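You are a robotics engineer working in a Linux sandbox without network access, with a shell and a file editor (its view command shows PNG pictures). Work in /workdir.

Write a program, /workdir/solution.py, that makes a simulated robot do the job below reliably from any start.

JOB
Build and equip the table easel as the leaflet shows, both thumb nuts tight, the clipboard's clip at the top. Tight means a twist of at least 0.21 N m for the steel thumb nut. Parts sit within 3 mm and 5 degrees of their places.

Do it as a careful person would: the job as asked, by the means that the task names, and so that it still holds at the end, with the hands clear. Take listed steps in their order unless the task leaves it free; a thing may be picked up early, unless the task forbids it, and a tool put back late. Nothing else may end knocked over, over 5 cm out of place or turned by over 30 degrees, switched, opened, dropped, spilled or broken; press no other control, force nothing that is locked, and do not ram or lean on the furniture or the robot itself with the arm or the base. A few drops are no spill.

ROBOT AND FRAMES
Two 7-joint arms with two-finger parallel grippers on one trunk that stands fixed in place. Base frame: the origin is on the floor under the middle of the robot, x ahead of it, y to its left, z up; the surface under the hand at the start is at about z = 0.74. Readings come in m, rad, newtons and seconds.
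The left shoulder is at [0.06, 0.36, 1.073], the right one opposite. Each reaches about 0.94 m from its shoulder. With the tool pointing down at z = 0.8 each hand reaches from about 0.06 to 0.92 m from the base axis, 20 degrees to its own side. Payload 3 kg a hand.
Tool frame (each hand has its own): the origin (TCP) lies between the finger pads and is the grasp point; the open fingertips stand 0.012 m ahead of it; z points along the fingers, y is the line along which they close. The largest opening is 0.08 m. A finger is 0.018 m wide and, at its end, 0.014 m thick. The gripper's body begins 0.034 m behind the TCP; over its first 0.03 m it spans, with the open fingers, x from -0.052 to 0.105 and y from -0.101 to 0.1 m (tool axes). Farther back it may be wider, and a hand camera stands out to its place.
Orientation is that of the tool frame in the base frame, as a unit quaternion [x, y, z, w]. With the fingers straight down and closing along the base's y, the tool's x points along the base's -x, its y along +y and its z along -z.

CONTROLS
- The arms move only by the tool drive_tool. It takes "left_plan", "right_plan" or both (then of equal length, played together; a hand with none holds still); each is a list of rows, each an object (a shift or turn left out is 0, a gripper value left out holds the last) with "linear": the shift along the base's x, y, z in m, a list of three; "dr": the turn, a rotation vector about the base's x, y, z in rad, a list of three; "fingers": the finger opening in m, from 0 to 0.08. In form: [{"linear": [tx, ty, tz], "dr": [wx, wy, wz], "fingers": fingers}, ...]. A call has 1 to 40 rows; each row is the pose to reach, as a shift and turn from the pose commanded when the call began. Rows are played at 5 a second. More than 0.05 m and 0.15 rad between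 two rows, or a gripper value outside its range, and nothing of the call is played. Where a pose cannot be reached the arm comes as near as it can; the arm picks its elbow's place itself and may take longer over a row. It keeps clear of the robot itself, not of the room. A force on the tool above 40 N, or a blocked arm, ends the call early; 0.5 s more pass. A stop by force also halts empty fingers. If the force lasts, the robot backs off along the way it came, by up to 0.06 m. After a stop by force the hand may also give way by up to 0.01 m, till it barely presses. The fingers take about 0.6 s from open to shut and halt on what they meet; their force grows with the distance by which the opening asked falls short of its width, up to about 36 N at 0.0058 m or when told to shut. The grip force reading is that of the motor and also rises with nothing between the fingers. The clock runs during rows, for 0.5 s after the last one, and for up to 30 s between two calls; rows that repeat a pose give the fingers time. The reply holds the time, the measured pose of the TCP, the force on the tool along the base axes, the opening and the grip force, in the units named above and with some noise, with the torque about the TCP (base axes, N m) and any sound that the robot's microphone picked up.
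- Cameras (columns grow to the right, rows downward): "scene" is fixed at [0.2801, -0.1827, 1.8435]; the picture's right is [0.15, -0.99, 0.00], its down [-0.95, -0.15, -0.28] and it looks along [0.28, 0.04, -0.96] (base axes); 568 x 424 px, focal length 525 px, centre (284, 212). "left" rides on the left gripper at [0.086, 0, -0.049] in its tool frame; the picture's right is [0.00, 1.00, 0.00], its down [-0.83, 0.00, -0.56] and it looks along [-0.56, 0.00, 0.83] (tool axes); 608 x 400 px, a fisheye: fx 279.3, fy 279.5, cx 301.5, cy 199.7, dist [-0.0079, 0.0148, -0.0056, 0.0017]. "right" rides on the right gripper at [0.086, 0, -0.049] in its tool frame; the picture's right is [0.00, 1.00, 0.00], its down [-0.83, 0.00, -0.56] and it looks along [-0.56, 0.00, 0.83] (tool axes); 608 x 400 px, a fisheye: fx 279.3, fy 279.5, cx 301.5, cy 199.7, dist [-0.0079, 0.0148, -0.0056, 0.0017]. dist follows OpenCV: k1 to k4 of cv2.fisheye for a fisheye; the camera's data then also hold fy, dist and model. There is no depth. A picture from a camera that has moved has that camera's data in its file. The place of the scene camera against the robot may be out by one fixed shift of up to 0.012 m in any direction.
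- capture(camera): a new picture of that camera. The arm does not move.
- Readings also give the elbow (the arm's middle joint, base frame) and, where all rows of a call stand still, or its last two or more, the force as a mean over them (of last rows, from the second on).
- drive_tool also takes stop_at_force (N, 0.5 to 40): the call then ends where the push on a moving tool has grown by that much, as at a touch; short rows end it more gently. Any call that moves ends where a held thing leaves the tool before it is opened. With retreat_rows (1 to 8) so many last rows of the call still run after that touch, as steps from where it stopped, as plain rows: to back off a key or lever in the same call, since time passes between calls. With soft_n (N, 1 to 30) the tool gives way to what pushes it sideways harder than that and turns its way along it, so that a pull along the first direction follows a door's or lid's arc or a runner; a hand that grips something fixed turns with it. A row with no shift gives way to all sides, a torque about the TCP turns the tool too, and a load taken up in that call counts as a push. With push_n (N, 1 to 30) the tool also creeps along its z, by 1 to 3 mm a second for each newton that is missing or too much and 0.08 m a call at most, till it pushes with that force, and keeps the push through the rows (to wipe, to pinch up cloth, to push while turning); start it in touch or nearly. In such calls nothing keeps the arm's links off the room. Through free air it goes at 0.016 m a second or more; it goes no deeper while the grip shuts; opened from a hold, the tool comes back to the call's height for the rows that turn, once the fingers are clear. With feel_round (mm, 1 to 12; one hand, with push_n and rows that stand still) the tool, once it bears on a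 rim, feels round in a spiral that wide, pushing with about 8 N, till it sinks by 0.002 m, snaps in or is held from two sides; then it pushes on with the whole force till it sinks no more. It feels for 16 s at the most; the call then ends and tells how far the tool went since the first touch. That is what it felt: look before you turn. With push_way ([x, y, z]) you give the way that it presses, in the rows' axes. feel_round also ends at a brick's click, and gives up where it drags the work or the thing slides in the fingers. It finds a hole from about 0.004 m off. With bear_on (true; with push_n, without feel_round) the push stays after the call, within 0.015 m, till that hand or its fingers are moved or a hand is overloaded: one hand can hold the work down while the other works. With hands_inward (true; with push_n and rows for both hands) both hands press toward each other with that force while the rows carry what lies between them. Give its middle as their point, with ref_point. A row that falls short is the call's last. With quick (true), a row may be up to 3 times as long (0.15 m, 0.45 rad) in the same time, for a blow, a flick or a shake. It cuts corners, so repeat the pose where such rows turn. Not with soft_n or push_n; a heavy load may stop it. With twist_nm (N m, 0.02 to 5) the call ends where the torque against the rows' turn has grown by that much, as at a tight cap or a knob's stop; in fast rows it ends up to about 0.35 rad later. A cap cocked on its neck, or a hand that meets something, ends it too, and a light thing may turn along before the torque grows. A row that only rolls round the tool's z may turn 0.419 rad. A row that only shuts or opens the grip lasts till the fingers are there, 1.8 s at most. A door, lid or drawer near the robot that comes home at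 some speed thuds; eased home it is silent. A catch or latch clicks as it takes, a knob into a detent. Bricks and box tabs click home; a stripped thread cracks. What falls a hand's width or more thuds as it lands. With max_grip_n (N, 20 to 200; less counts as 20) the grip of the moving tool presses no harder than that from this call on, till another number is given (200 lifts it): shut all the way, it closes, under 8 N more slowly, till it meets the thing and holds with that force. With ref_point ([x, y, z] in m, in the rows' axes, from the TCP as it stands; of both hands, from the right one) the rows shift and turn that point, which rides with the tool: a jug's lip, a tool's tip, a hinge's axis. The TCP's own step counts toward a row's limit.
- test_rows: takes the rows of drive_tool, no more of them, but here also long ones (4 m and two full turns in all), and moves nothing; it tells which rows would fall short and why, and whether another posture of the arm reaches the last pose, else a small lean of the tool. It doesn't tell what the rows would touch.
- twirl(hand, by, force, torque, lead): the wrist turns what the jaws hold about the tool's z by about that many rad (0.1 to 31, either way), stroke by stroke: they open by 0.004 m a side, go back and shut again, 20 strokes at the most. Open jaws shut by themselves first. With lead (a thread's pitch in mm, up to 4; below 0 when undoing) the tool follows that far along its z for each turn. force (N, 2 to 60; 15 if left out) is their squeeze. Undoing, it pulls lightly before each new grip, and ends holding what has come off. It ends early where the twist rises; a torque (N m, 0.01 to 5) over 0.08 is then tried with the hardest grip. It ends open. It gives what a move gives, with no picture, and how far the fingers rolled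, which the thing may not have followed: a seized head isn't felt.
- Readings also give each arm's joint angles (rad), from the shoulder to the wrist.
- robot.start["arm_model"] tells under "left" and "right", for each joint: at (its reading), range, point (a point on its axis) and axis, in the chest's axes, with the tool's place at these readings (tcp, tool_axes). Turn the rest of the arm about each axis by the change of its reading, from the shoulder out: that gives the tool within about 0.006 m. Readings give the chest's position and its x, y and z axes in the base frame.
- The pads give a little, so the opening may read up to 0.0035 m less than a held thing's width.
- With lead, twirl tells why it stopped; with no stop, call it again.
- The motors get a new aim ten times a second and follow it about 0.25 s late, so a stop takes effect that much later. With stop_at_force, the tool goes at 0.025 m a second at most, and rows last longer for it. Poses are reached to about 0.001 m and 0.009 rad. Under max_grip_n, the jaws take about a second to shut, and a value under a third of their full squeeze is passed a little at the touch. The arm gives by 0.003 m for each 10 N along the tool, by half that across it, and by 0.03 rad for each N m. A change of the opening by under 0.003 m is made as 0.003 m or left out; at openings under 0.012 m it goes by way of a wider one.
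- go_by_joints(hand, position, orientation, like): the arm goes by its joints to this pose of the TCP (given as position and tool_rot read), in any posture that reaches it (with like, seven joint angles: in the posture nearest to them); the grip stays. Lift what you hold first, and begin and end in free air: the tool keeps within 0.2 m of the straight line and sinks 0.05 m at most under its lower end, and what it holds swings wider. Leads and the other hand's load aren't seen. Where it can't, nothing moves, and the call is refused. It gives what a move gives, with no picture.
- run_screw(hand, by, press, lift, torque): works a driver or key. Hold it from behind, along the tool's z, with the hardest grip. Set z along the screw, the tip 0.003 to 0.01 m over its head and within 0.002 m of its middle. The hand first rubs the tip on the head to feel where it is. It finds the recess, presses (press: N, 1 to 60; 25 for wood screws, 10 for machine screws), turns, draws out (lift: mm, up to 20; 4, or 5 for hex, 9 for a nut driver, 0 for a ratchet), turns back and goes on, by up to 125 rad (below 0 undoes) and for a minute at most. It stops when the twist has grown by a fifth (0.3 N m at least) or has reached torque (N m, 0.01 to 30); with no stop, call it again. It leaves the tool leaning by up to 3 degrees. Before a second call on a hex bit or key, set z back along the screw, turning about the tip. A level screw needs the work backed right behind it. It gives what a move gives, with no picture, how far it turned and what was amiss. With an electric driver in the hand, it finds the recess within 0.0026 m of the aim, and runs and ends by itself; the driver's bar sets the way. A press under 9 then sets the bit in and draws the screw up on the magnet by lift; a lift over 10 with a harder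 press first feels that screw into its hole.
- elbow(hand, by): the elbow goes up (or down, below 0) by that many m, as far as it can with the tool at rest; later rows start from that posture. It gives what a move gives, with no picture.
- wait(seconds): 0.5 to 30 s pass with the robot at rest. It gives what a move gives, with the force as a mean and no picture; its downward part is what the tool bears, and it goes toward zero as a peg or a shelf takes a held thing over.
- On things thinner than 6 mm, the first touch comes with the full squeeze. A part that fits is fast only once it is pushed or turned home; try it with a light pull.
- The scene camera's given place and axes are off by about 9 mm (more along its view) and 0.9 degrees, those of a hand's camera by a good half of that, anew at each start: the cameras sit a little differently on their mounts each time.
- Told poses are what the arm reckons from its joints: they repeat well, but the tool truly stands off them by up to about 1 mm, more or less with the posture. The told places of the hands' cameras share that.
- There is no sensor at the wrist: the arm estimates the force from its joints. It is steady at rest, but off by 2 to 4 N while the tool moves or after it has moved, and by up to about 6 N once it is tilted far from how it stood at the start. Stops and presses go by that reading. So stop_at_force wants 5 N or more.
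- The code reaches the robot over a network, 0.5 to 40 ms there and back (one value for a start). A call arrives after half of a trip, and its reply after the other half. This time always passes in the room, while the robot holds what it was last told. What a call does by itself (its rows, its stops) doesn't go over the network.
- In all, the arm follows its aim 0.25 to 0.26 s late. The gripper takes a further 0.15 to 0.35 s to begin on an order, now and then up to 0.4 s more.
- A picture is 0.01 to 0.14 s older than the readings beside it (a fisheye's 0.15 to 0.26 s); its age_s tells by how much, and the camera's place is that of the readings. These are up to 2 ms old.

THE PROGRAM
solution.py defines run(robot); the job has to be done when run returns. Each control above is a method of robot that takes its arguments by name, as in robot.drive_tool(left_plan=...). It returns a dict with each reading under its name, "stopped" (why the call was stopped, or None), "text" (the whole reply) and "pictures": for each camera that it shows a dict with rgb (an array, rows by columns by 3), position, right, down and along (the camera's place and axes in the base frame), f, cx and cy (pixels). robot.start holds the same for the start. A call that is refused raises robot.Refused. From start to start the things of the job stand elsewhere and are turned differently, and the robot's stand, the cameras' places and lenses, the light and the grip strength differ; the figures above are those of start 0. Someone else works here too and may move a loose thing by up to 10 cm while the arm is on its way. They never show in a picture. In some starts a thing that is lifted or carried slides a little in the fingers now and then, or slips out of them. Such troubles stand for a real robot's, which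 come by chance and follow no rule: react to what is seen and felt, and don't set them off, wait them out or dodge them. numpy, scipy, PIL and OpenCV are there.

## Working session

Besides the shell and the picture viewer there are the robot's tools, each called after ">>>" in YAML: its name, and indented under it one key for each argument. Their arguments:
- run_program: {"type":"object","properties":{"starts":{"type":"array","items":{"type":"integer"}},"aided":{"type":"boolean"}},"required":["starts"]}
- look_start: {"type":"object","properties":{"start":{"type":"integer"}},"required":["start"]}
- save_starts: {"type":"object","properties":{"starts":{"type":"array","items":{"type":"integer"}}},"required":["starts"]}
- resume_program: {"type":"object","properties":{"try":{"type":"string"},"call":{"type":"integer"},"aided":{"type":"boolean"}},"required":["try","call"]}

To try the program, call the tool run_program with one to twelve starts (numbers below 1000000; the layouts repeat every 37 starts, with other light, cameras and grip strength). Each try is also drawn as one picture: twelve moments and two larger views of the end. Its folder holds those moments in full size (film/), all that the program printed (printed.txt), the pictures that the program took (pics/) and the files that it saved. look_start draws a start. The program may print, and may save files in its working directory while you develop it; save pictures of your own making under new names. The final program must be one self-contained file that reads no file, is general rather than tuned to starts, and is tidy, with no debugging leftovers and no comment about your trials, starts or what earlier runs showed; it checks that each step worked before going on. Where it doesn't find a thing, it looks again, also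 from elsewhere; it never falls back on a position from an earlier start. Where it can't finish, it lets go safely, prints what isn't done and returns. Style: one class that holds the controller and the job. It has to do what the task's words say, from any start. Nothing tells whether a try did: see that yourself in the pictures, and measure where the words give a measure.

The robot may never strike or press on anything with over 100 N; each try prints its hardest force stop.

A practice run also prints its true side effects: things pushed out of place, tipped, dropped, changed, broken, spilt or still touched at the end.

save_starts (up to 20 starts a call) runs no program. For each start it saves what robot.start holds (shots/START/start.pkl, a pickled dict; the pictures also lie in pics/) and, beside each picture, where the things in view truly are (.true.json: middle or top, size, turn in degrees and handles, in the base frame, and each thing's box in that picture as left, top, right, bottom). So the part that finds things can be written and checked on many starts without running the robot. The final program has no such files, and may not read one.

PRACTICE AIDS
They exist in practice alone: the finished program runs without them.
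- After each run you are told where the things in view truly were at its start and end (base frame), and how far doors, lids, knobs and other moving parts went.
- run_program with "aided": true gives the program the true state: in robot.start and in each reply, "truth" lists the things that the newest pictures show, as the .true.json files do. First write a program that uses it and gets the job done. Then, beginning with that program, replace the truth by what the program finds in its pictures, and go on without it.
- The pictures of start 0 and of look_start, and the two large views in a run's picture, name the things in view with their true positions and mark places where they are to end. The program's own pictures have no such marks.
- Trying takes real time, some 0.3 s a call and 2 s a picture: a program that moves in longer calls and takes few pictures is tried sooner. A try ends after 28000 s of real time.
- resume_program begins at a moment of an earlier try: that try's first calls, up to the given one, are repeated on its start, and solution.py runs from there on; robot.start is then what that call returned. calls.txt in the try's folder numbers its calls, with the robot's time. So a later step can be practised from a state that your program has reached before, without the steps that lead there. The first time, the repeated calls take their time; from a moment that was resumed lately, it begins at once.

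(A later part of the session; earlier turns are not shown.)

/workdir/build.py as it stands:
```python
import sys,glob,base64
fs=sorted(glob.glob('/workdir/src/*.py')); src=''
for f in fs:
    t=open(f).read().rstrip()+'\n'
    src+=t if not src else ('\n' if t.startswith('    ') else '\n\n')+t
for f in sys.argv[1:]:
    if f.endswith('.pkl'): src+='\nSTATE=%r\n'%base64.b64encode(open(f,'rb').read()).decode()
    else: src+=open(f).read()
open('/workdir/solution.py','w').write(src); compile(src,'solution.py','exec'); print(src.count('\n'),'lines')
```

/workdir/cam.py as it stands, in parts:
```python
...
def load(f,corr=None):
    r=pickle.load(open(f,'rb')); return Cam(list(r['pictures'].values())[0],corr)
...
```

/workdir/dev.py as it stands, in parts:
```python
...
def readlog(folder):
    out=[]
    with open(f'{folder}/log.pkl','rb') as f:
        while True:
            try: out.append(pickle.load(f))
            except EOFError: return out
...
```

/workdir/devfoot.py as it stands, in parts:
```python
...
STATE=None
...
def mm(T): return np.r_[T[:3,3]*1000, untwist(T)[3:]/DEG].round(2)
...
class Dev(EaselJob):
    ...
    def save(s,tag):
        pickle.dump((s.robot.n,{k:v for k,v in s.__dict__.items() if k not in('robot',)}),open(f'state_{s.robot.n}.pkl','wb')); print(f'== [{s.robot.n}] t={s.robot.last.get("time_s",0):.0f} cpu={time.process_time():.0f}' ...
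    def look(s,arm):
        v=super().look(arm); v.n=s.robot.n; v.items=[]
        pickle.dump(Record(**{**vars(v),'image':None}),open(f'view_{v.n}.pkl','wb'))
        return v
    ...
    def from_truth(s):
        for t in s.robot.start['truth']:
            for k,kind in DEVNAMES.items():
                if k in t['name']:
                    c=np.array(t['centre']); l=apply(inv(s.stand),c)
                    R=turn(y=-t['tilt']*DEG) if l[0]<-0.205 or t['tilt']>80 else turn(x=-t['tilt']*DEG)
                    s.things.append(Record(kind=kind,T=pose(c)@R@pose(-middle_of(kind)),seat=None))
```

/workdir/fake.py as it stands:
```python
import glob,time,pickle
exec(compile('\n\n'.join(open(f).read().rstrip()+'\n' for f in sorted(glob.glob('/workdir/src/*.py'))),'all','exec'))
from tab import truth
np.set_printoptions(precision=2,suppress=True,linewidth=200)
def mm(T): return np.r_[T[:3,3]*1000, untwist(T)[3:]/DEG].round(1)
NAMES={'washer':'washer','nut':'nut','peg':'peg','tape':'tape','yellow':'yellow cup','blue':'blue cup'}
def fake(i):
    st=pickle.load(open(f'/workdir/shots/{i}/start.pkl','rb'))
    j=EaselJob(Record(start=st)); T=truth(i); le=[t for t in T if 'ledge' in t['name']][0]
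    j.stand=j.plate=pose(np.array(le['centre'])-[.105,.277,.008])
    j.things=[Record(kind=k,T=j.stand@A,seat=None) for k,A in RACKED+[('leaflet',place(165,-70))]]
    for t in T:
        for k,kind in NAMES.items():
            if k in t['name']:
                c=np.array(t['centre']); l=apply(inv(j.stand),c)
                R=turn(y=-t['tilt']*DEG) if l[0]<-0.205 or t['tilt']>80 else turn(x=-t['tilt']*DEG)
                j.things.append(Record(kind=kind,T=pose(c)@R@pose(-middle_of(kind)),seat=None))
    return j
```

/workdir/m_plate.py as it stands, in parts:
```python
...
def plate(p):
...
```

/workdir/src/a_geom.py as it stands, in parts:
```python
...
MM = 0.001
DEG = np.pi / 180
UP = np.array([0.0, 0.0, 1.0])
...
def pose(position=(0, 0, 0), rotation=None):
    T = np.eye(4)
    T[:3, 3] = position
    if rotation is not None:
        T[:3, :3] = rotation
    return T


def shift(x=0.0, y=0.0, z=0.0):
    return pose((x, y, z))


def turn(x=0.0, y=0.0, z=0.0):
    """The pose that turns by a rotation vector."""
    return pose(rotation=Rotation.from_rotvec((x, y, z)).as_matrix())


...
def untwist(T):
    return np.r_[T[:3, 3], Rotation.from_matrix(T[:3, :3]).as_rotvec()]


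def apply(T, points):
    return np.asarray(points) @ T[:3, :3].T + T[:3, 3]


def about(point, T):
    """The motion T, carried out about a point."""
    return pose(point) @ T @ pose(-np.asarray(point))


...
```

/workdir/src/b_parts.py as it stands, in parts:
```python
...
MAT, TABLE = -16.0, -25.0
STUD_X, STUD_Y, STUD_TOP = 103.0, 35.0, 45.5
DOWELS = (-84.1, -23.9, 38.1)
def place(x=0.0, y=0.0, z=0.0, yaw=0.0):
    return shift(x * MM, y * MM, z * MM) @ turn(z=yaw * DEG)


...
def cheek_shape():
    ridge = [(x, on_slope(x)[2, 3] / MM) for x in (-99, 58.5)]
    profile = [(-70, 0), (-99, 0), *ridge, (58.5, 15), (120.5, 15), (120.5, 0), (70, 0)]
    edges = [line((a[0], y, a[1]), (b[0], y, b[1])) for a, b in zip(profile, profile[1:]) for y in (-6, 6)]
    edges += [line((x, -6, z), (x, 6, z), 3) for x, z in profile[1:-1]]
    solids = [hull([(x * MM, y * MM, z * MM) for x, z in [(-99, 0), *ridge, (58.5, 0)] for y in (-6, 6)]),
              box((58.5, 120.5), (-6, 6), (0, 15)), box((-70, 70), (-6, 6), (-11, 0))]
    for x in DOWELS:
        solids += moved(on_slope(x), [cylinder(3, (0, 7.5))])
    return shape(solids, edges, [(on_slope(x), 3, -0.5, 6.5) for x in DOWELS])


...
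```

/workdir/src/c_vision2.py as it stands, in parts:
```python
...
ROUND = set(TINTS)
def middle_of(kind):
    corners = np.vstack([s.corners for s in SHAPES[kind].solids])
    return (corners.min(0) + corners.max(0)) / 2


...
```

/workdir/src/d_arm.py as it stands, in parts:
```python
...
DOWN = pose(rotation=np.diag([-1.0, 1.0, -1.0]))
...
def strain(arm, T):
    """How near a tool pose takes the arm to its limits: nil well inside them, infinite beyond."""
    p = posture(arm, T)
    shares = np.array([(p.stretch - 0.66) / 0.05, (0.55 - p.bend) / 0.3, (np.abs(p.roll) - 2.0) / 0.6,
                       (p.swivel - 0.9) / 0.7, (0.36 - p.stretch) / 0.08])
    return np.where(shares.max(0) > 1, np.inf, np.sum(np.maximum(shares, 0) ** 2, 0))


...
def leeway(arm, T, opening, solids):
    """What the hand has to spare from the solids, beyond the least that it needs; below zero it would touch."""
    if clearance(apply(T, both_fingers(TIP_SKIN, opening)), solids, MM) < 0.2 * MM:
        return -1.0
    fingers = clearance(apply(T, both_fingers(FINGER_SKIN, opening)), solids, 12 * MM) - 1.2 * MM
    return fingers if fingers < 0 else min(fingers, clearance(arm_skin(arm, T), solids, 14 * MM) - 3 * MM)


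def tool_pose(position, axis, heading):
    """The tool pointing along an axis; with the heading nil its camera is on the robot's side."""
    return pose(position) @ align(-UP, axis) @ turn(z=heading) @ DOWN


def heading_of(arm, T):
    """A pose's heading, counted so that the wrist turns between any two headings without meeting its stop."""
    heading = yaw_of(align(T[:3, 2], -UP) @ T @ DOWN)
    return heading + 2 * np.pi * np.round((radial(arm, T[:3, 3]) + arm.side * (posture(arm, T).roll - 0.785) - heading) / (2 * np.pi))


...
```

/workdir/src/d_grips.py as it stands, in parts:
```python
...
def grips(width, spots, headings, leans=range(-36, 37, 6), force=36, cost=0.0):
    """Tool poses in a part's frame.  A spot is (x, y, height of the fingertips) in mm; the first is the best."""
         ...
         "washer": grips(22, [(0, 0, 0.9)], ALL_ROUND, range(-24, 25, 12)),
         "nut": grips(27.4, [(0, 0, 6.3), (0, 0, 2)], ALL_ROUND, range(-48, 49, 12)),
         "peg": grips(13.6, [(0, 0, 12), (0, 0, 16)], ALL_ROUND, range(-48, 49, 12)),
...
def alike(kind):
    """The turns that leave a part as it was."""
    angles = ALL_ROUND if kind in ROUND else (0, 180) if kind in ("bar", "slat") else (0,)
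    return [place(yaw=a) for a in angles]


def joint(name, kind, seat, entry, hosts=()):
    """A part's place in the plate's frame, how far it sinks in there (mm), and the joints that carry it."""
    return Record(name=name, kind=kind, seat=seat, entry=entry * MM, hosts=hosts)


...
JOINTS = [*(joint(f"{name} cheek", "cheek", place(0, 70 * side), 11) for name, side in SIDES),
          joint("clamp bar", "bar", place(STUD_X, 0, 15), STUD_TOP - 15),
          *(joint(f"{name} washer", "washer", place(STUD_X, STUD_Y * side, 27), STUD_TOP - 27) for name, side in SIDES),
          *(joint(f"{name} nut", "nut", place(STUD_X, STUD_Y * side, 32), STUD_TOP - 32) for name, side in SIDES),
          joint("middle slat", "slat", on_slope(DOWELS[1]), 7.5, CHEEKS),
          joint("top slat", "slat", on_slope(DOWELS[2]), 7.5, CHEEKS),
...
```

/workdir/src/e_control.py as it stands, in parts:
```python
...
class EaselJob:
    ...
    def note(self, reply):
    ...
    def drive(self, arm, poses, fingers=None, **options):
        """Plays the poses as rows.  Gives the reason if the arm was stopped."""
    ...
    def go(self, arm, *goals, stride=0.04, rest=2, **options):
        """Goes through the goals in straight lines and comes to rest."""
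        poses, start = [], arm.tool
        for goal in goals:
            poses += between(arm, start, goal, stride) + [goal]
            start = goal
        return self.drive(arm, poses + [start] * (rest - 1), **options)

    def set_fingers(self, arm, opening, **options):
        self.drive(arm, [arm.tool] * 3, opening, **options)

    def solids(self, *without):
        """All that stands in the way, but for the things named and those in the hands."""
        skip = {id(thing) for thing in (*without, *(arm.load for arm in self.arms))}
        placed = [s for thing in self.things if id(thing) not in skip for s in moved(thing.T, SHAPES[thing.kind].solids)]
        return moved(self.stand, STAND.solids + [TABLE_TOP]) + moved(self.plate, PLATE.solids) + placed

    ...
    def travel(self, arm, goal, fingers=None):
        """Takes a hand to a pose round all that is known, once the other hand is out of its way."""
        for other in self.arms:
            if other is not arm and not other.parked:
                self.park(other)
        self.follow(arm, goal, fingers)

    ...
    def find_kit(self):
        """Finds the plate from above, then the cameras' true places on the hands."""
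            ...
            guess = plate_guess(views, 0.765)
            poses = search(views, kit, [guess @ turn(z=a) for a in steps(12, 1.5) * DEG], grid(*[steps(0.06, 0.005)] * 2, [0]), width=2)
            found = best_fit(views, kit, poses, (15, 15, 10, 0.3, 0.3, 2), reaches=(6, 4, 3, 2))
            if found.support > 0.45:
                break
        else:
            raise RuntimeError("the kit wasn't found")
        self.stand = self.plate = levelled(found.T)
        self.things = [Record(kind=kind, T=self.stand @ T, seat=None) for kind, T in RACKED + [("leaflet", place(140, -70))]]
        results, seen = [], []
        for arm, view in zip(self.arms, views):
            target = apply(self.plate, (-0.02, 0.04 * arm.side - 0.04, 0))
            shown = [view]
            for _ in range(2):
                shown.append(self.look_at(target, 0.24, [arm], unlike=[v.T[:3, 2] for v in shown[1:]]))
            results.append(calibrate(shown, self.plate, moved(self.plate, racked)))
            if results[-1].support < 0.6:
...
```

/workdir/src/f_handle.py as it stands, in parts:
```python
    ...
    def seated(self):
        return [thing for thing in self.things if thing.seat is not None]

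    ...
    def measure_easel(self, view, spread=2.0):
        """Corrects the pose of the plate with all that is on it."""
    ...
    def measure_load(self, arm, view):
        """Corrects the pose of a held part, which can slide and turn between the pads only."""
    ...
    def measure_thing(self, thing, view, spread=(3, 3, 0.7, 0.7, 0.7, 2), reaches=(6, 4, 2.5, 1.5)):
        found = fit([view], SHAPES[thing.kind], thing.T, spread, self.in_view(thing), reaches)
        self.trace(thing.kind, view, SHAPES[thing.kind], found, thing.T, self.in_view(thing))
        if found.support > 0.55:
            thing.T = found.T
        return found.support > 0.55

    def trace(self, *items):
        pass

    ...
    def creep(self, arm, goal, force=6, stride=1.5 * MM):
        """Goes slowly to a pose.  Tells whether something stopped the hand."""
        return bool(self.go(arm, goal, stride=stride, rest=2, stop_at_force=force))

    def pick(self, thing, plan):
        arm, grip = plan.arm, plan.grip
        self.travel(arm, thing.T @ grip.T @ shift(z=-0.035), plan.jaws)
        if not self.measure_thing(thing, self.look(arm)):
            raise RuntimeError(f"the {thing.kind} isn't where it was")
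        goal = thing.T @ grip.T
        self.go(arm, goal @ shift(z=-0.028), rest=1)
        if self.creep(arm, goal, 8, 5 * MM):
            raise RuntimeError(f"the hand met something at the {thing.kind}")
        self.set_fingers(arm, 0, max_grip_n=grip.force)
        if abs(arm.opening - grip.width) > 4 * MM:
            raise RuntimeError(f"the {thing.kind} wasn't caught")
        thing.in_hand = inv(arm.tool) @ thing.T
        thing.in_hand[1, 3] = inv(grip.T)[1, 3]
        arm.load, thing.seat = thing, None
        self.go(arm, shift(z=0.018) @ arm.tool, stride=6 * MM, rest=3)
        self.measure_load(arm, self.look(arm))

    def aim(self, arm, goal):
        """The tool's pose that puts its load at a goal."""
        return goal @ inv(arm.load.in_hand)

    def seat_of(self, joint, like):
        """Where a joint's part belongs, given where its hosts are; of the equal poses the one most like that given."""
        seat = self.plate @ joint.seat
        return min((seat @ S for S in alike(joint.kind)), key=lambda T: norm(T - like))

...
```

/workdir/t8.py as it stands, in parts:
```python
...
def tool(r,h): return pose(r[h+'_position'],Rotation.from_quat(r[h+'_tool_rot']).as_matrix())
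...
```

```bash
cd /workdir; cat > x3.py <<'EOF'
def run(robot):
    j=Dev(robot); arm=j.arms[1]; t=arm.load; arm.load=None
    A=arm.tool; c=A[:3,3].copy(); zg=18.6*MM
    def nut(): return [(x['centre'],x['yaw'],x['tilt']) for x in j.robot.truth if 'nut' in x['name'] and x['centre'][2]>0.78]+[(x['centre'],x['yaw']) for x in j.robot.truth if 'cheek' in x['name']]
    def at(z,a): T=about(c,turn(z=-a))@A; T[2,3]=j.plate[2,3]+z+zg; return T
    st=j.drive(arm,[about(c,turn(z=-a))@A for a in np.arange(1,8)*0.4],push_n=5); print('first',mm(inv(j.plate)@arm.tool)[:3],arm.moment)
    z=38.3*MM; a=2.8
    for k in range(20):
        j.drive(arm,[at(z,a)]*3+[at(z,a-x) for x in np.arange(0.4,a,0.4)]+[at(z,0)]*2,0.036)
        j.set_fingers(arm,0,max_grip_n=36); m0=arm.moment[2]
        st=j.drive(arm,[at(z-x/6.283*MM-0.3*MM,x) for x in np.arange(1,15)*0.2],twist_nm=0.15)
        a=heading_of(arm,A)-heading_of(arm,arm.tool); z-=a/6.283*MM
        if k%3==0 or st: j.look(arm)
        print(k,'turned %.2f z %.1f'%(a,z/MM),mm(inv(j.plate)@arm.tool)[:3],'F',arm.force,'Mz',m0,arm.moment[2],arm.opening,nut() if k%3==0 or st else '')
        if st and z<0.034: break
    j.save('seated')
    j.drive(arm,[at(z,a)]*3+[at(z,a-x) for x in np.arange(0.4,a,0.4)]+[at(z,0)]*2,0.036)
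    j.set_fingers(arm,0,max_grip_n=36); print('M0',arm.moment)
    for k in range(1,16):
        j.drive(arm,[at(z,0.05*k)]*4); j.look(arm)
        print(k,'turned %.3f'%(heading_of(arm,A)-heading_of(arm,arm.tool)),'F',arm.force,'Mz',arm.moment[2],arm.opening,nut())
        if abs(arm.moment[2])>0.9: break
    j.set_fingers(arm,0.036); print('M',arm.moment)
EOF
python build.py devfoot.py x3.py runs/015_start26/state_120.pkl; head -3 runs/015_start26/calls.txt
```

```text
1253 lines
1 1.7 s drive_tool
2 4.0 s drive_tool
3 4.0 s capture
```

>>> resume_program:
  try: "015_start26"
  call: 120
  aided: true

```text
start 26: the program crashed; ended at 208 s after 4 calls; force stops 0; side effects: easel nut0 is still touched; picture: runs/016_start26/film.png
truly, at the start (base frame, m): black clamp bar middle [0.595, 0.2, 0.765], turned -90.0 degrees; lipped easel ledge middle [0.78, 0.2, 0.773], turned -90.0 degrees; easel cheek middle [0.59, -0.435, 0.802], turned 180.0 degrees; easel slat middle [0.655, 0.2, 0.764], turned -90.0 degrees; red stop peg middle [0.646, -0.313, 0.763], turned 164.0 degrees; nylon washer middle [0.482, 0.188, 0.751], turned -111.0 degrees; blue water cup middle [0.501, 0.324, 0.772], turned -143.0 degrees; easel cheek middle [0.52, -0.435, 0.802], turned 180.0 degrees; easel slat middle [0.716, 0.2, 0.764], turned -90.0 degrees; red stop peg middle [0.53, -0.294, 0.763], turned -124.0 degrees; nylon washer middle [0.511, 0.009, 0.751], turned -69.0 degrees; yellow water cup middle [0.504, 0.25, 0.772], turned 0.0 degrees; green low-tack tape middle [0.515, 0.11, 0.758], turned -90.0 degrees; sketch clipboard middle [0.72, -0.435, 0.771], turned -90.0 degrees; steel thumb nut middle [0.505, -0.085, 0.757], turned -90.0 degrees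; steel thumb nut middle [0.467, -0.14, 0.757], turned -79.0 degrees
truly, at the end (base frame, m): black clamp bar middle [0.777, -0.078, 0.787], turned -91.0 degrees; lipped easel ledge middle [0.78, 0.2, 0.773], turned -90.0 degrees; easel cheek middle [0.685, -0.007, 0.802], turned -90.0 degrees; easel slat middle [0.655, 0.2, 0.764], turned -90.0 degrees; red stop peg middle [0.646, -0.313, 0.763], turned 164.0 degrees; nylon washer middle [0.777, -0.043, 0.795], turned 112.0 degrees; blue water cup middle [0.501, 0.324, 0.772], turned -143.0 degrees; easel cheek middle [0.684, -0.148, 0.802], turned -90.0 degrees; easel slat middle [0.716, 0.2, 0.764], turned -90.0 degrees; nylon washer middle [0.777, -0.113, 0.795], turned 141.0 degrees; yellow water cup middle [0.504, 0.25, 0.772], turned 0.0 degrees; green low-tack tape middle [0.515, 0.11, 0.758], turned -90.0 degrees; sketch clipboard middle [0.72, -0.435, 0.771], turned -90.0 degrees; steel thumb nut middle [0.777, -0.112, 0.811], turned 161.0 degrees; steel thumb nut middle [0.467, -0.14, 0.757], turned -79.0 degrees; easel base middle [0.681, -0.115, 0.779], turned -90.0 degrees
first [102.55 -34.03  55.78] [0.15 0.04 0.06]
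Traceback (most recent call last):
  File "solution.py", line 1239, in run
    st=j.drive(arm,[at(z-x/6.283*MM-0.3*MM,x) for x in np.arange(1,15)*0.2],twist_nm=0.15)
  File "solution.py", line 863, in drive
    reply = self.note(self.robot.drive_tool(**{arm.name + "_plan": rows}, **options))
                      ~~~~~~~~~~~~~~~~~~~~~^^^^^^^^^^^^^^^^^^^^^^^^^^^^^^^^^^^^^^^^^
  File "solution.py", line 1187, in call
    r=getattr(s._r,name)(**kw); pickle.dump((name,kw,r),s.f); s.f.flush()
Refused: row 1 steps farther than a row can; nothing moved
```

```bash
cd /workdir; sed -i 's/np.arange(1,15)\*0.2\]/np.arange(1,21)*0.14]/; s/np.arange(0.4,a,0.4)/np.arange(0.14,a,0.14)/g' x3.py; python build.py devfoot.py x3.py runs/015_start26/state_120.pkl
```

```text
1253 lines
```

>>> resume_program:
  try: "015_start26"
  call: 120
  aided: true

```text
start 26: the program ran to its end; ended at 414 s after 99 calls; force stops 0; side effects: none; picture: runs/017_start26/film.png
truly, at the start (base frame, m): black clamp bar middle [0.595, 0.2, 0.765], turned -90.0 degrees; lipped easel ledge middle [0.78, 0.2, 0.773], turned -90.0 degrees; easel cheek middle [0.59, -0.435, 0.802], turned 180.0 degrees; easel slat middle [0.655, 0.2, 0.764], turned -90.0 degrees; red stop peg middle [0.646, -0.313, 0.763], turned 164.0 degrees; nylon washer middle [0.482, 0.188, 0.751], turned -111.0 degrees; blue water cup middle [0.501, 0.324, 0.772], turned -143.0 degrees; easel cheek middle [0.52, -0.435, 0.802], turned 180.0 degrees; easel slat middle [0.716, 0.2, 0.764], turned -90.0 degrees; red stop peg middle [0.53, -0.294, 0.763], turned -124.0 degrees; nylon washer middle [0.511, 0.009, 0.751], turned -69.0 degrees; yellow water cup middle [0.504, 0.25, 0.772], turned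 0.0 degrees; green low-tack tape middle [0.515, 0.11, 0.758], turned -90.0 degrees; sketch clipboard middle [0.72, -0.435, 0.771], turned -90.0 degrees; steel thumb nut middle [0.505, -0.085, 0.757], turned -90.0 degrees; steel thumb nut middle [0.467, -0.14, 0.757], turned -79.0 degrees
truly, at the end (base frame, m): black clamp bar middle [0.777, -0.078, 0.787], turned -93.0 degrees; lipped easel ledge middle [0.78, 0.2, 0.773], turned -90.0 degrees; easel cheek middle [0.687, -0.004, 0.802], turned -92.0 degrees; easel slat middle [0.655, 0.2, 0.764], turned -90.0 degrees; red stop peg middle [0.646, -0.313, 0.763], turned 164.0 degrees; nylon washer middle [0.779, -0.043, 0.795], turned 110.0 degrees; blue water cup middle [0.501, 0.324, 0.772], turned -143.0 degrees; easel cheek middle [0.682, -0.144, 0.801], turned -92.0 degrees; easel slat middle [0.716, 0.2, 0.764], turned -90.0 degrees; nylon washer middle [0.776, -0.112, 0.795], turned 139.0 degrees; yellow water cup middle [0.504, 0.25, 0.772], turned 0.0 degrees; green low-tack tape middle [0.515, 0.11, 0.758], turned -90.0 degrees; sketch clipboard middle [0.72, -0.435, 0.771], turned -90.0 degrees; steel thumb nut middle [0.776, -0.112, 0.806], turned -158.0 degrees; steel thumb nut middle [0.467, -0.14, 0.757], turned -79.0 degrees; easel base middle [0.68, -0.112, 0.779], turned -92.0 degrees
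6  2. ] Mz 0.1 0.1 0.0269 [([0.777, -0.111, 0.806], -126.0, 0), ([0.684, -0.006, 0.802], -90.0), ([0.683, -0.147, 0.801], -90.0)]
== [186] t=388 cpu=1 seated
M0 [ 0.1   0.19 -0.03]
1 turned 0.048 F [ 0.9 -2.2  0.6] Mz 0.14 0.0255 [([0.776, -0.112, 0.806], -129.0, 0), ([0.684, -0.007, 0.802], -90.0), ([0.683, -0.147, 0.801], -90.0)]
2 turned 0.098 F [ 0.9 -2.2  0.9] Mz 0.11 0.0255 [([0.776, -0.112, 0.806], -132.0, 0), ([0.684, -0.006, 0.802], -90.0), ([0.683, -0.147, 0.801], -90.0)]
3 turned 0.148 F [ 0.5 -3.4  1.7] Mz 0.11 0.0255 [([0.776, -0.111, 0.806], -135.0, 0), ([0.684, -0.006, 0.802], -90.0), ([0.683, -0.147, 0.801], -90.0)]
4 turned 0.200 F [-0.7 -3.8  1.9] Mz 0.15 0.0255 [([0.776, -0.111, 0.806], -138.0, 0), ([0.684, -0.006, 0.802], -90.0), ([0.683, -0.146, 0.801], -90.0)]
5 turned 0.251 F [ 2.3  0.  -3.1] Mz 0.01 0.0255 [([0.776, -0.11, 0.806], -141.0, 0), ([0.683, -0.004, 0.802], -90.0), ([0.683, -0.145, 0.801], -90.0)]
6 turned 0.300 F [-3.2 -0.5 -3.6] Mz 0.13 0.0255 [([0.777, -0.112, 0.806], -143.0, 0), ([0.685, -0.005, 0.802], -91.0), ([0.683, -0.146, 0.801], -91.0)]
7 turned 0.350 F [ 0.  -1.2 -4.2] Mz 0.07 0.0255 [([0.777, -0.111, 0.806], -146.0, 0), ([0.686, -0.005, 0.802], -91.0), ([0.683, -0.145, 0.802], -91.0)]
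8 turned 0.401 F [ 0.7 -1.1 -4.1] Mz 0.3 0.0255 [([0.776, -0.112, 0.806], -149.0, 0), ([0.686, -0.005, 0.802], -91.0), ([0.682, -0.145, 0.802], -91.0)]
9 turned 0.445 F [ 1.2  0.  -2.4] Mz 0.32 0.0255 [([0.776, -0.111, 0.806], -151.0, 0), ([0.686, -0.004, 0.802], -91.0), ([0.683, -0.144, 0.802], -91.0)]
10 turned 0.503 F [-0.1  0.1 -2. ] Mz 0.39 0.0255 [([0.776, -0.112, 0.806], -154.0, 0), ([0.686, -0.004, 0.802], -91.0), ([0.682, -0.145, 0.801], -91.0)]
11 turned 0.548 F [-2.7 -0.1 -5.1] Mz 0.4 0.0258 [([0.777, -0.112, 0.806], -156.0, 0), ([0.687, -0.004, 0.802], -91.0), ([0.683, -0.144, 0.801], -92.0)]
12 turned 0.600 F [ 0.9 -1.7 -3.6] Mz 0.26 0.026 [([0.777, -0.111, 0.806], -156.0, 0), ([0.687, -0.004, 0.802], -92.0), ([0.683, -0.144, 0.802], -92.0)]
13 turned 0.651 F [-2.3 -1.1 -1.3] Mz 0.32 0.0263 [([0.776, -0.112, 0.806], -157.0, 0), ([0.687, -0.004, 0.802], -92.0), ([0.682, -0.144, 0.801], -92.0)]
14 turned 0.702 F [ 1.3  0.7 -3. ] Mz 0.19 0.0266 [([0.776, -0.112, 0.806], -157.0, 0), ([0.687, -0.004, 0.802], -92.0), ([0.682, -0.144, 0.801], -92.0)]
15 turned 0.749 F [-1.6 -0.5 -0.6] Mz 0.29 0.0269 [([0.776, -0.112, 0.806], -158.0, 0), ([0.687, -0.004, 0.802], -92.0), ([0.682, -0.144, 0.801], -92.0)]
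M [ 0.12 -0.12  0.07]
```

```bash
cd /workdir; cut -c1-200 runs/017_start26/printed.txt | head -20
```

```text
first [102.45 -33.74  55.67] [0.14 0.   0.06]
   [124] drive_tool stopped: stopped in row 16 (right hand): the torque grew by the amount asked; the commanded pose is now the measured on
0 turned 2.05 z 38.0 [101.94 -34.34  53.98] F [-0.9  0.8  0.2] Mz 0.04 0.16 0.0274 [([0.775, -0.113, 0.811], 44.0, 0), ([0.683, -0.007, 0.802], -90.0), ([0.682, -0.147, 0.802], -90.0)]
1 turned 2.80 z 37.5 [101.24 -32.34  55.58] F [0.3 3.1 2.3] Mz 0.1 -0.01 0.0255 
   [131] drive_tool stopped: stopped in row 15 (right hand): the torque grew by the amount asked; the commanded pose is now the measured on
2 turned 1.92 z 37.2 [100.04 -32.94  54.59] F [ 0.1 -0.8  1.1] Mz 0.01 0.13 0.0272 [([0.777, -0.111, 0.81], 142.0, 0), ([0.684, -0.006, 0.802], -90.0), ([0.684, -0.146, 0.802], -90.0)]
   [135] drive_tool stopped: stopped in row 14 (right hand): the torque grew by the amount asked; the commanded pose is now the measured on
3 turned 1.72 z 37.0 [100.94 -32.94  54.88] F [ 0.2 -0.5  0.8] Mz 0.03 0.17 0.0255 [([0.777, -0.111, 0.81], 44.0, 0), ([0.684, -0.006, 0.802], -90.0), ([0.684, -0.146, 0.802], -90.0)]
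   [139] drive_tool stopped: stopped in row 9 (right hand): the torque grew by the amount asked; the commanded pose is now the measured one
4 turned 1.14 z 36.8 [101.14 -33.44  54.38] F [ 0.1 -0.3  0.7] Mz -0.03 0.15 0.0263 [([0.776, -0.111, 0.81], -21.0, 0), ([0.684, -0.006, 0.802], -90.0), ([0.683, -0.146, 0.802], -90.0)]
5 turned 2.81 z 36.3 [100.84 -32.44  54.58] F [0.  0.9 0.2] Mz 0.11 -0.05 0.0272 
   [146] drive_tool stopped: stopped in row 19 (right hand): the torque grew by the amount asked; the commanded pose is now the measured on
6 turned 2.39 z 35.9 [101.03 -33.35  53.58] F [0.5 1.3 0.5] Mz 0.0 0.22 0.0255 [([0.776, -0.111, 0.809], 50.0, 0), ([0.684, -0.006, 0.802], -90.0), ([0.683, -0.147, 0.802], -90.0)]
   [150] drive_tool stopped: stopped in row 4 (right hand): the torque grew by the amount asked; the commanded pose is now the measured one
7 turned 0.24 z 35.9 [101.33 -33.84  53.68] F [-1.  -1.2  0.2] Mz -0.04 0.02 0.0255 [([0.776, -0.111, 0.809], 39.0, 0), ([0.684, -0.006, 0.802], -90.0), ([0.683, -0.147, 0.802], -90.0)]
8 turned 2.80 z 35.5 [101.33 -33.05  53.38] F [-0.3 -0.9  0.2] Mz 0.04 0.08 0.0269 
   [157] drive_tool stopped: stopped in row 8 (right hand): the torque grew by the amount asked; the commanded pose is now the measured one
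9 turned 1.01 z 35.3 [101.33 -33.85  52.78] F [ 0.4 -0.5  0.7] Mz -0.04 0.16 0.0255 [([0.777, -0.111, 0.808], 175.0, 0), ([0.684, -0.006, 0.802], -90.0), ([0.683, -0.147, 0.802], -90.0)]
10 turned 2.80 z 34.8 [101.03 -32.55  53.18] F [0.4 2.9 3.2] Mz 0.11 0.05 0.0269 
11 turned 2.80 z 34.4 [101.32 -33.65  51.68] F [-1.2 -0.4  0.8] Mz 0.14 0.08 0.0255 
```

```bash
cd /workdir; cat > x3.py <<'EOF'
def brief(r,h): return {k:v for k,v in r.items() if k not in('text','pictures','truth') and not k.startswith(('left' if h=='right' else 'right','chest')) and 'joint' not in k and 'elbow' not in k and 'tool_rot' not in k and 'position' not in k}
def run(robot):
    j=Dev(robot); arm=j.arms[1]
    j.note(robot.start); c=arm.tool[:3,3].copy(); A=tool_pose(c,-UP,120*DEG)
    def nut(): return [(x['centre'],x['yaw']) for x in j.robot.truth if 'nut' in x['name'] and x['centre'][2]>0.78]+[x['yaw'] for x in j.robot.truth if 'cheek' in x['name']]
    def at(a): return about(c,turn(z=-a))@A
    for k in range(3):
        j.set_fingers(arm,0.036); j.go(arm,at(0)); j.set_fingers(arm,0,max_grip_n=200); print('M0',arm.moment,j.robot.last['right_finger_force'],arm.opening)
        for q in range(5):
            a=heading_of(arm,A)-heading_of(arm,arm.tool)
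            st=j.drive(arm,[at(a+0.07*n) for n in (1,2,3,4)],twist_nm=0.7); j.look(arm)
            print(k,'turned %.3f'%(heading_of(arm,A)-heading_of(arm,arm.tool)),'F',arm.force,'Mz',arm.moment[2],arm.opening,j.robot.last['right_finger_force'],nut())
    j.set_fingers(arm,0.036); j.go(arm,at(0)); r=j.note(j.robot.twirl(hand='right',by=1.5,force=60,torque=0.6,lead=1.0)); j.look(arm); print(brief(r,'right'),nut())
EOF
python build.py devfoot.py x3.py runs/017_start26/state_186.pkl
```

```text
1243 lines
```

>>> resume_program:
  try: "017_start26"
  call: 186
  aided: true

```text
start 26: the program ran to its end; ended at 441 s after 43 calls; force stops 0; side effects: none; picture: runs/018_start26/film.png
truly, at the start (base frame, m): black clamp bar middle [0.595, 0.2, 0.765], turned -90.0 degrees; lipped easel ledge middle [0.78, 0.2, 0.773], turned -90.0 degrees; easel cheek middle [0.59, -0.435, 0.802], turned 180.0 degrees; easel slat middle [0.655, 0.2, 0.764], turned -90.0 degrees; red stop peg middle [0.646, -0.313, 0.763], turned 164.0 degrees; nylon washer middle [0.482, 0.188, 0.751], turned -111.0 degrees; blue water cup middle [0.501, 0.324, 0.772], turned -143.0 degrees; easel cheek middle [0.52, -0.435, 0.802], turned 180.0 degrees; easel slat middle [0.716, 0.2, 0.764], turned -90.0 degrees; red stop peg middle [0.53, -0.294, 0.763], turned -124.0 degrees; nylon washer middle [0.511, 0.009, 0.751], turned -69.0 degrees; yellow water cup middle [0.504, 0.25, 0.772], turned 0.0 degrees; green low-tack tape middle [0.515, 0.11, 0.758], turned -90.0 degrees; sketch clipboard middle [0.72, -0.435, 0.771], turned -90.0 degrees; steel thumb nut middle [0.505, -0.085, 0.757], turned -90.0 degrees; steel thumb nut middle [0.467, -0.14, 0.757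], turned -79.0 degrees
truly, at the end (base frame, m): black clamp bar middle [0.776, -0.079, 0.787], turned -91.0 degrees; lipped easel ledge middle [0.78, 0.2, 0.773], turned -90.0 degrees; easel cheek middle [0.684, -0.007, 0.802], turned -91.0 degrees; easel slat middle [0.655, 0.2, 0.764], turned -90.0 degrees; red stop peg middle [0.646, -0.313, 0.763], turned 164.0 degrees; nylon washer middle [0.776, -0.044, 0.795], turned 111.0 degrees; blue water cup middle [0.501, 0.324, 0.772], turned -143.0 degrees; easel cheek middle [0.681, -0.147, 0.801], turned -91.0 degrees; easel slat middle [0.716, 0.2, 0.764], turned -90.0 degrees; yellow water cup middle [0.504, 0.25, 0.772], turned 0.0 degrees; green low-tack tape middle [0.515, 0.11, 0.758], turned -90.0 degrees; sketch clipboard middle [0.72, -0.435, 0.771], turned -90.0 degrees; steel thumb nut middle [0.775, -0.113, 0.806], turned -165.0 degrees; steel thumb nut middle [0.467, -0.14, 0.757], turned -79.0 degrees; easel base middle [0.679, -0.115, 0.779], turned -91.0 degrees; easel parts board middle [0.635, -0.115, 0.752], turned -90.0 degrees
M0 [ 0.16 -0.02  0.07] 26.5 0.0255
0 turned 0.270 F [0.3 0.8 1.2] Mz 0.43 0.0255 27.2 [([0.776, -0.112, 0.806], -142.0), -90.0, -90.0]
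0 turned 0.543 F [ 1.1 -0.7  1.2] Mz 0.5 0.0255 27.4 [([0.775, -0.113, 0.806], -157.0), -90.0, -90.0]
0 turned 0.832 F [2.7 0.9 0.8] Mz 0.17 0.0269 27.3 [([0.775, -0.113, 0.806], -161.0), -90.0, -91.0]
0 turned 1.113 F [-0.4  1.9  0.1] Mz 0.15 0.0269 27.3 [([0.775, -0.113, 0.806], -161.0), -90.0, -91.0]
0 turned 1.386 F [ 0.3 -0.6  1.2] Mz 0.28 0.0255 27.2 [([0.775, -0.113, 0.806], -161.0), -90.0, -91.0]
M0 [0.13 0.33 0.15] 26.8 0.0266
1 turned 0.277 F [0.7 0.7 0. ] Mz 0.15 0.0272 26.6 [([0.776, -0.112, 0.806], -161.0), -90.0, -90.0]
1 turned 0.567 F [-0.1 -0.9  1.9] Mz -0.05 0.0255 27.0 [([0.776, -0.112, 0.806], -161.0), -90.0, -90.0]
1 turned 0.832 F [1.  0.1 0.6] Mz 0.28 0.0269 27.4 [([0.776, -0.113, 0.806], -162.0), -90.0, -90.0]
1 turned 1.116 F [-0.9 -0.8  0.4] Mz 0.14 0.0272 27.3 [([0.775, -0.113, 0.806], -162.0), -91.0, -91.0]
1 turned 1.392 F [ 2.2 -2.5  2.4] Mz 0.27 0.0255 27.7 [([0.775, -0.113, 0.806], -162.0), -91.0, -91.0]
M0 [0.08 0.04 0.21] 27.3 0.0266
2 turned 0.280 F [-4.1 -2.5  0.7] Mz 0.26 0.0274 27.2 [([0.776, -0.112, 0.806], -163.0), -90.0, -91.0]
2 turned 0.566 F [1.2 0.5 0.1] Mz -0.04 0.0258 26.8 [([0.776, -0.112, 0.806], -163.0), -90.0, -91.0]
2 turned 0.830 F [0.7 0.3 0.4] Mz 0.29 0.0269 27.1 [([0.776, -0.112, 0.806], -163.0), -90.0, -91.0]
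2 turned 1.116 F [ 1.8 -2.2  1. ] Mz 0.14 0.0272 27.4 [([0.776, -0.113, 0.806], -163.0), -91.0, -91.0]
2 turned 1.398 F [ 3.6 -0.4  0.3] Mz 0.14 0.0255 27.2 [([0.775, -0.113, 0.806], -164.0), -91.0, -91.0]
{'stopped': None, 'time_s': 440.6, 'right_wrist_force': [-0.9, -0.6, 1.0], 'right_mean force': [-0.58, -0.5, 1.11], 'right_moment': [0.24, -0.03, 0.2], 'right_gripper_width': 0.0417, 'right_finger_force': 0.1, 'fingers rolled': 1.501, 'strokes': 2} [([0.775, -0.113, 0.806], -165.0), -91.0, -91.0]
```

```bash
cd /workdir; python - <<'EOF'
from dev import *
L=readlog('runs/018_start26')
seen={}
for n,kw,r in L:
    for t in r.get('truth',[]): seen[(t['name'],round(t['centre'][0],1),round(t['centre'][1],1))]=t
for t in seen.values():
    if any(k in t['name'] for k in ('cheek','bar','base','board','nut','washer')): print(t['name'],t['centre'],t['size'],t['foot_top_z'])
EOF
```

```text
black clamp bar [0.776, -0.079, 0.787] [0.17, 0.024, 0.012] [0.781, 0.793]
easel cheek [0.684, -0.007, 0.802] [0.012, 0.22, 0.095] [0.754, 0.849]
nylon washer [0.776, -0.044, 0.795] [0.022, 0.022, 0.005] [0.793, 0.798]
easel cheek [0.681, -0.147, 0.801] [0.012, 0.22, 0.095] [0.754, 0.849]
nylon washer [0.775, -0.113, 0.795] [0.022, 0.022, 0.005] [0.793, 0.798]
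sketch clipboard [0.72, -0.435, 0.771] [0.19, 0.14, 0.024] [0.759, 0.783]
steel thumb nut [0.775, -0.113, 0.806] [0.028, 0.028, 0.016] [0.798, 0.814]
steel thumb nut [0.467, -0.14, 0.757] [0.028, 0.028, 0.016] [0.749, 0.765]
easel base [0.679, -0.115, 0.779] [0.32, 0.237, 0.06] [0.749, 0.809]
easel parts board [0.635, -0.115, 0.752] [0.9, 0.34, 0.025] [0.74, 0.765]
```

```bash
cd /workdir; python - <<'EOF'
p='src/b_parts.py'; s=open(p).read()
s=s.replace("103.0, 35.0, 45.5","103.0, 35.0, 44.5").replace("(58.5, 15), (120.5, 15)","(58.5, 15.7), (120.5, 15.7)").replace("(-6, 6), (0, 15))","(-6, 6), (0, 15.7))")
open(p,'w').write(s)
p='src/d_grips.py'; s=open(p).read()
s=s.replace("place(STUD_X, 0, 15), STUD_TOP - 15","place(STUD_X, 0, 16), STUD_TOP - 16").replace("27), STUD_TOP - 27","28), STUD_TOP - 28").replace("32), STUD_TOP - 32)","39), STUD_TOP - 39)")
s=s.replace("[(0, 0, 6.3), (0, 0, 2)]","[(0, 0, 6.5), (0, 0, 2)]").replace("grips(27.4,","grips(26.6,")
s+='''NUT_SEAT, NUT_GRIP, PITCH = 33 * MM, 19.5 * MM, 1.0 * MM
'''
open(p,'w').write(s)
p='src/f_handle.py'; s=open(p).read()
a=s.index('    def seat_of(')
s=s[:a]+'''    def seat_of(self, joint, like=None):
        """Where a joint's part belongs, given where its hosts are; of the equal poses the one most like that given."""
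        seat = self.plate @ joint.seat
        hosts = [thing for thing in self.things if thing.joint and thing.joint.name in joint.hosts]
        if hosts:
            offsets, pins = [], []
            for host in hosts:
                nominal = min((self.plate @ host.joint.seat @ S for S in alike(host.kind)), key=lambda T: norm(T - host.T))
                pins.append((0, host.joint.seat[1, 3], 0))
                offsets.append(apply(inv(seat) @ host.T @ inv(nominal) @ seat, pins[-1]) - pins[-1])
            yaw = (offsets[-1][0] - offsets[0][0]) / (pins[0][1] - pins[-1][1]) if len(hosts) > 1 else 0
            seat = seat @ pose(np.mean(offsets, 0)) @ turn(z=yaw)
        return seat if like is None else min((seat @ S for S in alike(joint.kind)), key=lambda T: norm(T - like))

    def release(self, arm, opening):
        self.set_fingers(arm, opening)
        arm.load = None
        self.go(arm, arm.tool @ shift(z=-0.035), stride=0.012, rest=3)

    def measure_joint(self, joint, arm):
        """Measures the held part and its seat in one picture.  Gives the seat."""
        view = self.look(arm)
        if not self.measure_easel(view):
            raise RuntimeError("the easel isn't where it was")
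        for host in self.seated():
            if host.joint.name in joint.hosts and self.measure_thing(host, view, (0.6, 0.6, 0.3, 0.5, 0.2, 0.3), (4, 2.5, 1.5)):
                host.seat = inv(self.plate) @ host.T
        if not self.measure_load(arm, view):
            raise RuntimeError(f"the {joint.kind} isn't seen in the hand")
        return self.seat_of(joint, arm.load.T)

    def insert(self, joint, plan):
        """Lowers the held part into its seat; where it catches on the rim it is felt in."""
        arm, thing, above = plan.arm, plan.arm.load, shift(z=joint.entry + 4 * MM)
        self.travel(arm, self.aim(arm, plan.goal @ above @ shift(z=3 * MM)))
        for _ in range(4):
            for _ in range(3):
                seat = self.measure_joint(joint, arm)
                error = untwist(inv(seat @ above) @ thing.T)
                self.trace("error", error)
                if norm(error[:2]) < 0.6 * MM and norm(error[3:]) < 0.7 * DEG and abs(error[2]) < 4 * MM:
                    break
                self.go(arm, self.aim(arm, seat @ above), stride=5 * MM, rest=3)
            for force in (6, 9):
                stopped = self.creep(arm, self.aim(arm, seat @ shift(z=-1.5 * MM)), force)
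                self.trace("after", untwist(inv(seat) @ thing.T), stopped, arm.force)
                if (inv(seat) @ thing.T)[2, 3] < 2 * MM:
                    break
            else:
                self.drive(arm, [arm.tool] * 2, push_n=8, push_way=(-seat[:3, 2]).tolist(), feel_round=3)
                self.trace("felt", untwist(inv(seat) @ thing.T), self.robot.last["text"][-300:], arm.force)
            seat = self.measure_joint(joint, arm)
            error = untwist(inv(seat) @ thing.T)
            self.trace("seated", error)
            if error[2] < 2 * MM and norm(error[:2]) < 2.5 * MM and norm(error[3:]) < 3 * DEG:
                return seat
            self.go(arm, self.aim(arm, seat @ above @ shift(z=2 * MM) @ shift(*error[:2])), stride=4 * MM, rest=3)
        raise RuntimeError(f"the {joint.name} didn't go into its seat")

    # ------------------------------------------------------------ the nuts

    def stroke(self, arm, axis, solids):
        """The best run of tool poses, in the frame of a nut on an axis, through which a hand can turn it clockwise."""
        best = None
        for lean in (0, 5, -5, 10, -10):
            tools = np.array([place(yaw=-a) @ shift(z=NUT_GRIP) @ turn(y=lean * DEG) @ DOWN for a in np.arange(0, 720, 7.5)])
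            effort = strain(arm, axis @ tools)
            able = [np.isfinite(e) and leeway(arm, axis @ T, 36 * MM, solids) >= -MM for e, T in zip(effort[:48], tools)] * 2
            for first in range(48):
                count = (able[first:first + 26] + [False]).index(False)
                if count >= 8:
                    cost = 30 / count + effort[first:first + count].mean() + (lean / 7) ** 2
                    if not best or cost < best.cost:
                        best = Record(cost=cost, arm=arm, tools=tools[first:first + count])
        return best

    def tighten(self, nut):
        """Runs a nut down its stud stroke by stroke, till the twist has risen twice, and gives it a last firm turn."""
        def axis(height):
            return self.plate @ shift(*nut.joint.seat[:2, 3], height)

        plans = [self.stroke(arm, axis(NUT_SEAT), self.solids(nut)) for arm in self.arms]
        plan = min(filter(None, plans), key=lambda plan: plan.cost)
        arm, height, firm = plan.arm, nut.seat[2, 3], 0
        self.trace("stroke", arm.name, len(plan.tools), mm(plan.tools[0] @ DOWN))
        self.travel(arm, axis(height + 0.02) @ plan.tools[0], 36 * MM)
        self.measure_easel(self.look(arm))
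        self.go(arm, axis(height) @ plan.tools[0], stride=5 * MM)
        for count in range(80):
            self.set_fingers(arm, 0, max_grip_n=200)
            if arm.opening < 22 * MM:
                raise RuntimeError(f"the {nut.joint.name} is off its stud")
            tools = plan.tools[1:8] if firm == 2 else plan.tools[1:]
            start = heading_of(arm, arm.tool)
            stopped = self.drive(arm, [axis(max(NUT_SEAT, height - 0.5 * MM) - 0.02 * i * PITCH) @ T for i, T in enumerate(tools)],
                                 twist_nm=0.45 if firm == 2 else 0.3)
            turned, moment = start - heading_of(arm, arm.tool), arm.moment[2]
            self.drive(arm, [arm.tool] * 2, 36 * MM)
            if firm == 2:
                break
            nut.seat = shift(z=max(NUT_SEAT, height - PITCH * turned / (2 * np.pi))) @ shift(*nut.joint.seat[:2, 3])
            self.go(arm, axis(nut.seat[2, 3]) @ plan.tools[0], rest=3)
            view = self.look(arm)
            self.measure_easel(view)
            self.measure_thing(nut, view, (0.2, 0.2, 0.5, 0.1, 0.1, 0), (3, 2, 1.5))
            height = np.clip((inv(self.plate) @ nut.T)[2, 3], NUT_SEAT, nut.joint.seat[2, 3])
            firm += bool(stopped) and height < NUT_SEAT + 1.5 * MM
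            self.trace("turned", round(turned, 2), round(height / MM, 1), moment, bool(stopped), [(x["centre"], x["yaw"]) for x in self.robot.truth if "nut" in x["name"] and x["centre"][2] > 0.79])
        else:
            raise RuntimeError(f"the {nut.joint.name} didn't get tight")
        self.go(arm, shift(z=0.03) @ arm.tool, stride=0.01, rest=3)
'''
s=s.replace("arm.load, thing.seat = thing, None","arm.load, thing.seat, thing.joint = thing, None, None")
open(p,'w').write(s)
for p in ('src/e_control.py','devfoot.py','fake.py'):
    s=open(p).read().replace("seat=None","seat=None, joint=None"); open(p,'w').write(s)
EOF
cat > x1.py <<'EOF'
def run(robot):
    j=Dev(robot)
    if not STATE:
        j.find_kit(); j.from_truth(); print('K',mm(j.plate),'leaflet',mm(inv(j.plate)@[t for t in j.things if t.kind=='leaflet'][0].T)); j.done=0; j.save('kit')
    while j.done<len(JOINTS):
        J=JOINTS[j.done]
        ps=[(j.plan(t,[j.seat_of(J)]),t) for t in j.things if t.kind==J.kind and t.seat is None]
        p,t=min([x for x in ps if x[0]],key=lambda x:x[0].cost); arm=p.arm
        print(J.name,p.arm.name,mm(p.grip.T@inv(DOWN)))
        try:
            j.pick(t,p); print('   opening',p.arm.opening,'in hand vs grip',mm(p.grip.T@t.in_hand))
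            seat=j.insert(J,p)
        except RuntimeError as e:
            print('TROUBLE',e)
            if 'left the tool' not in str(e) or t.kind not in ROUND: raise
            arm.load=None; j.set_fingers(arm,0.05); j.go(arm,shift(z=0.05)@arm.tool); j.look(arm)
            x=min([x for x in j.robot.truth if t.kind.split()[0] in x['name']],key=lambda x:norm(x['centre']-t.T[:3,3])); print(x); t.T=pose(x['centre'])@pose(-middle_of(t.kind)); continue
        j.release(p.arm,p.release); t.joint=J; t.seat=inv(j.plate)@seat
        v=j.look(p.arm); j.measure_easel(v); j.measure_thing(t,v,(1,1,1,1,1,1)); print('   seat err',mm(inv(j.seat_of(J,t.T))@t.T))
        if J.kind=='nut': j.tighten(t)
        j.done+=1; j.save(J.name)
EOF
python build.py devfoot.py x1.py
```

```text
1336 lines
```

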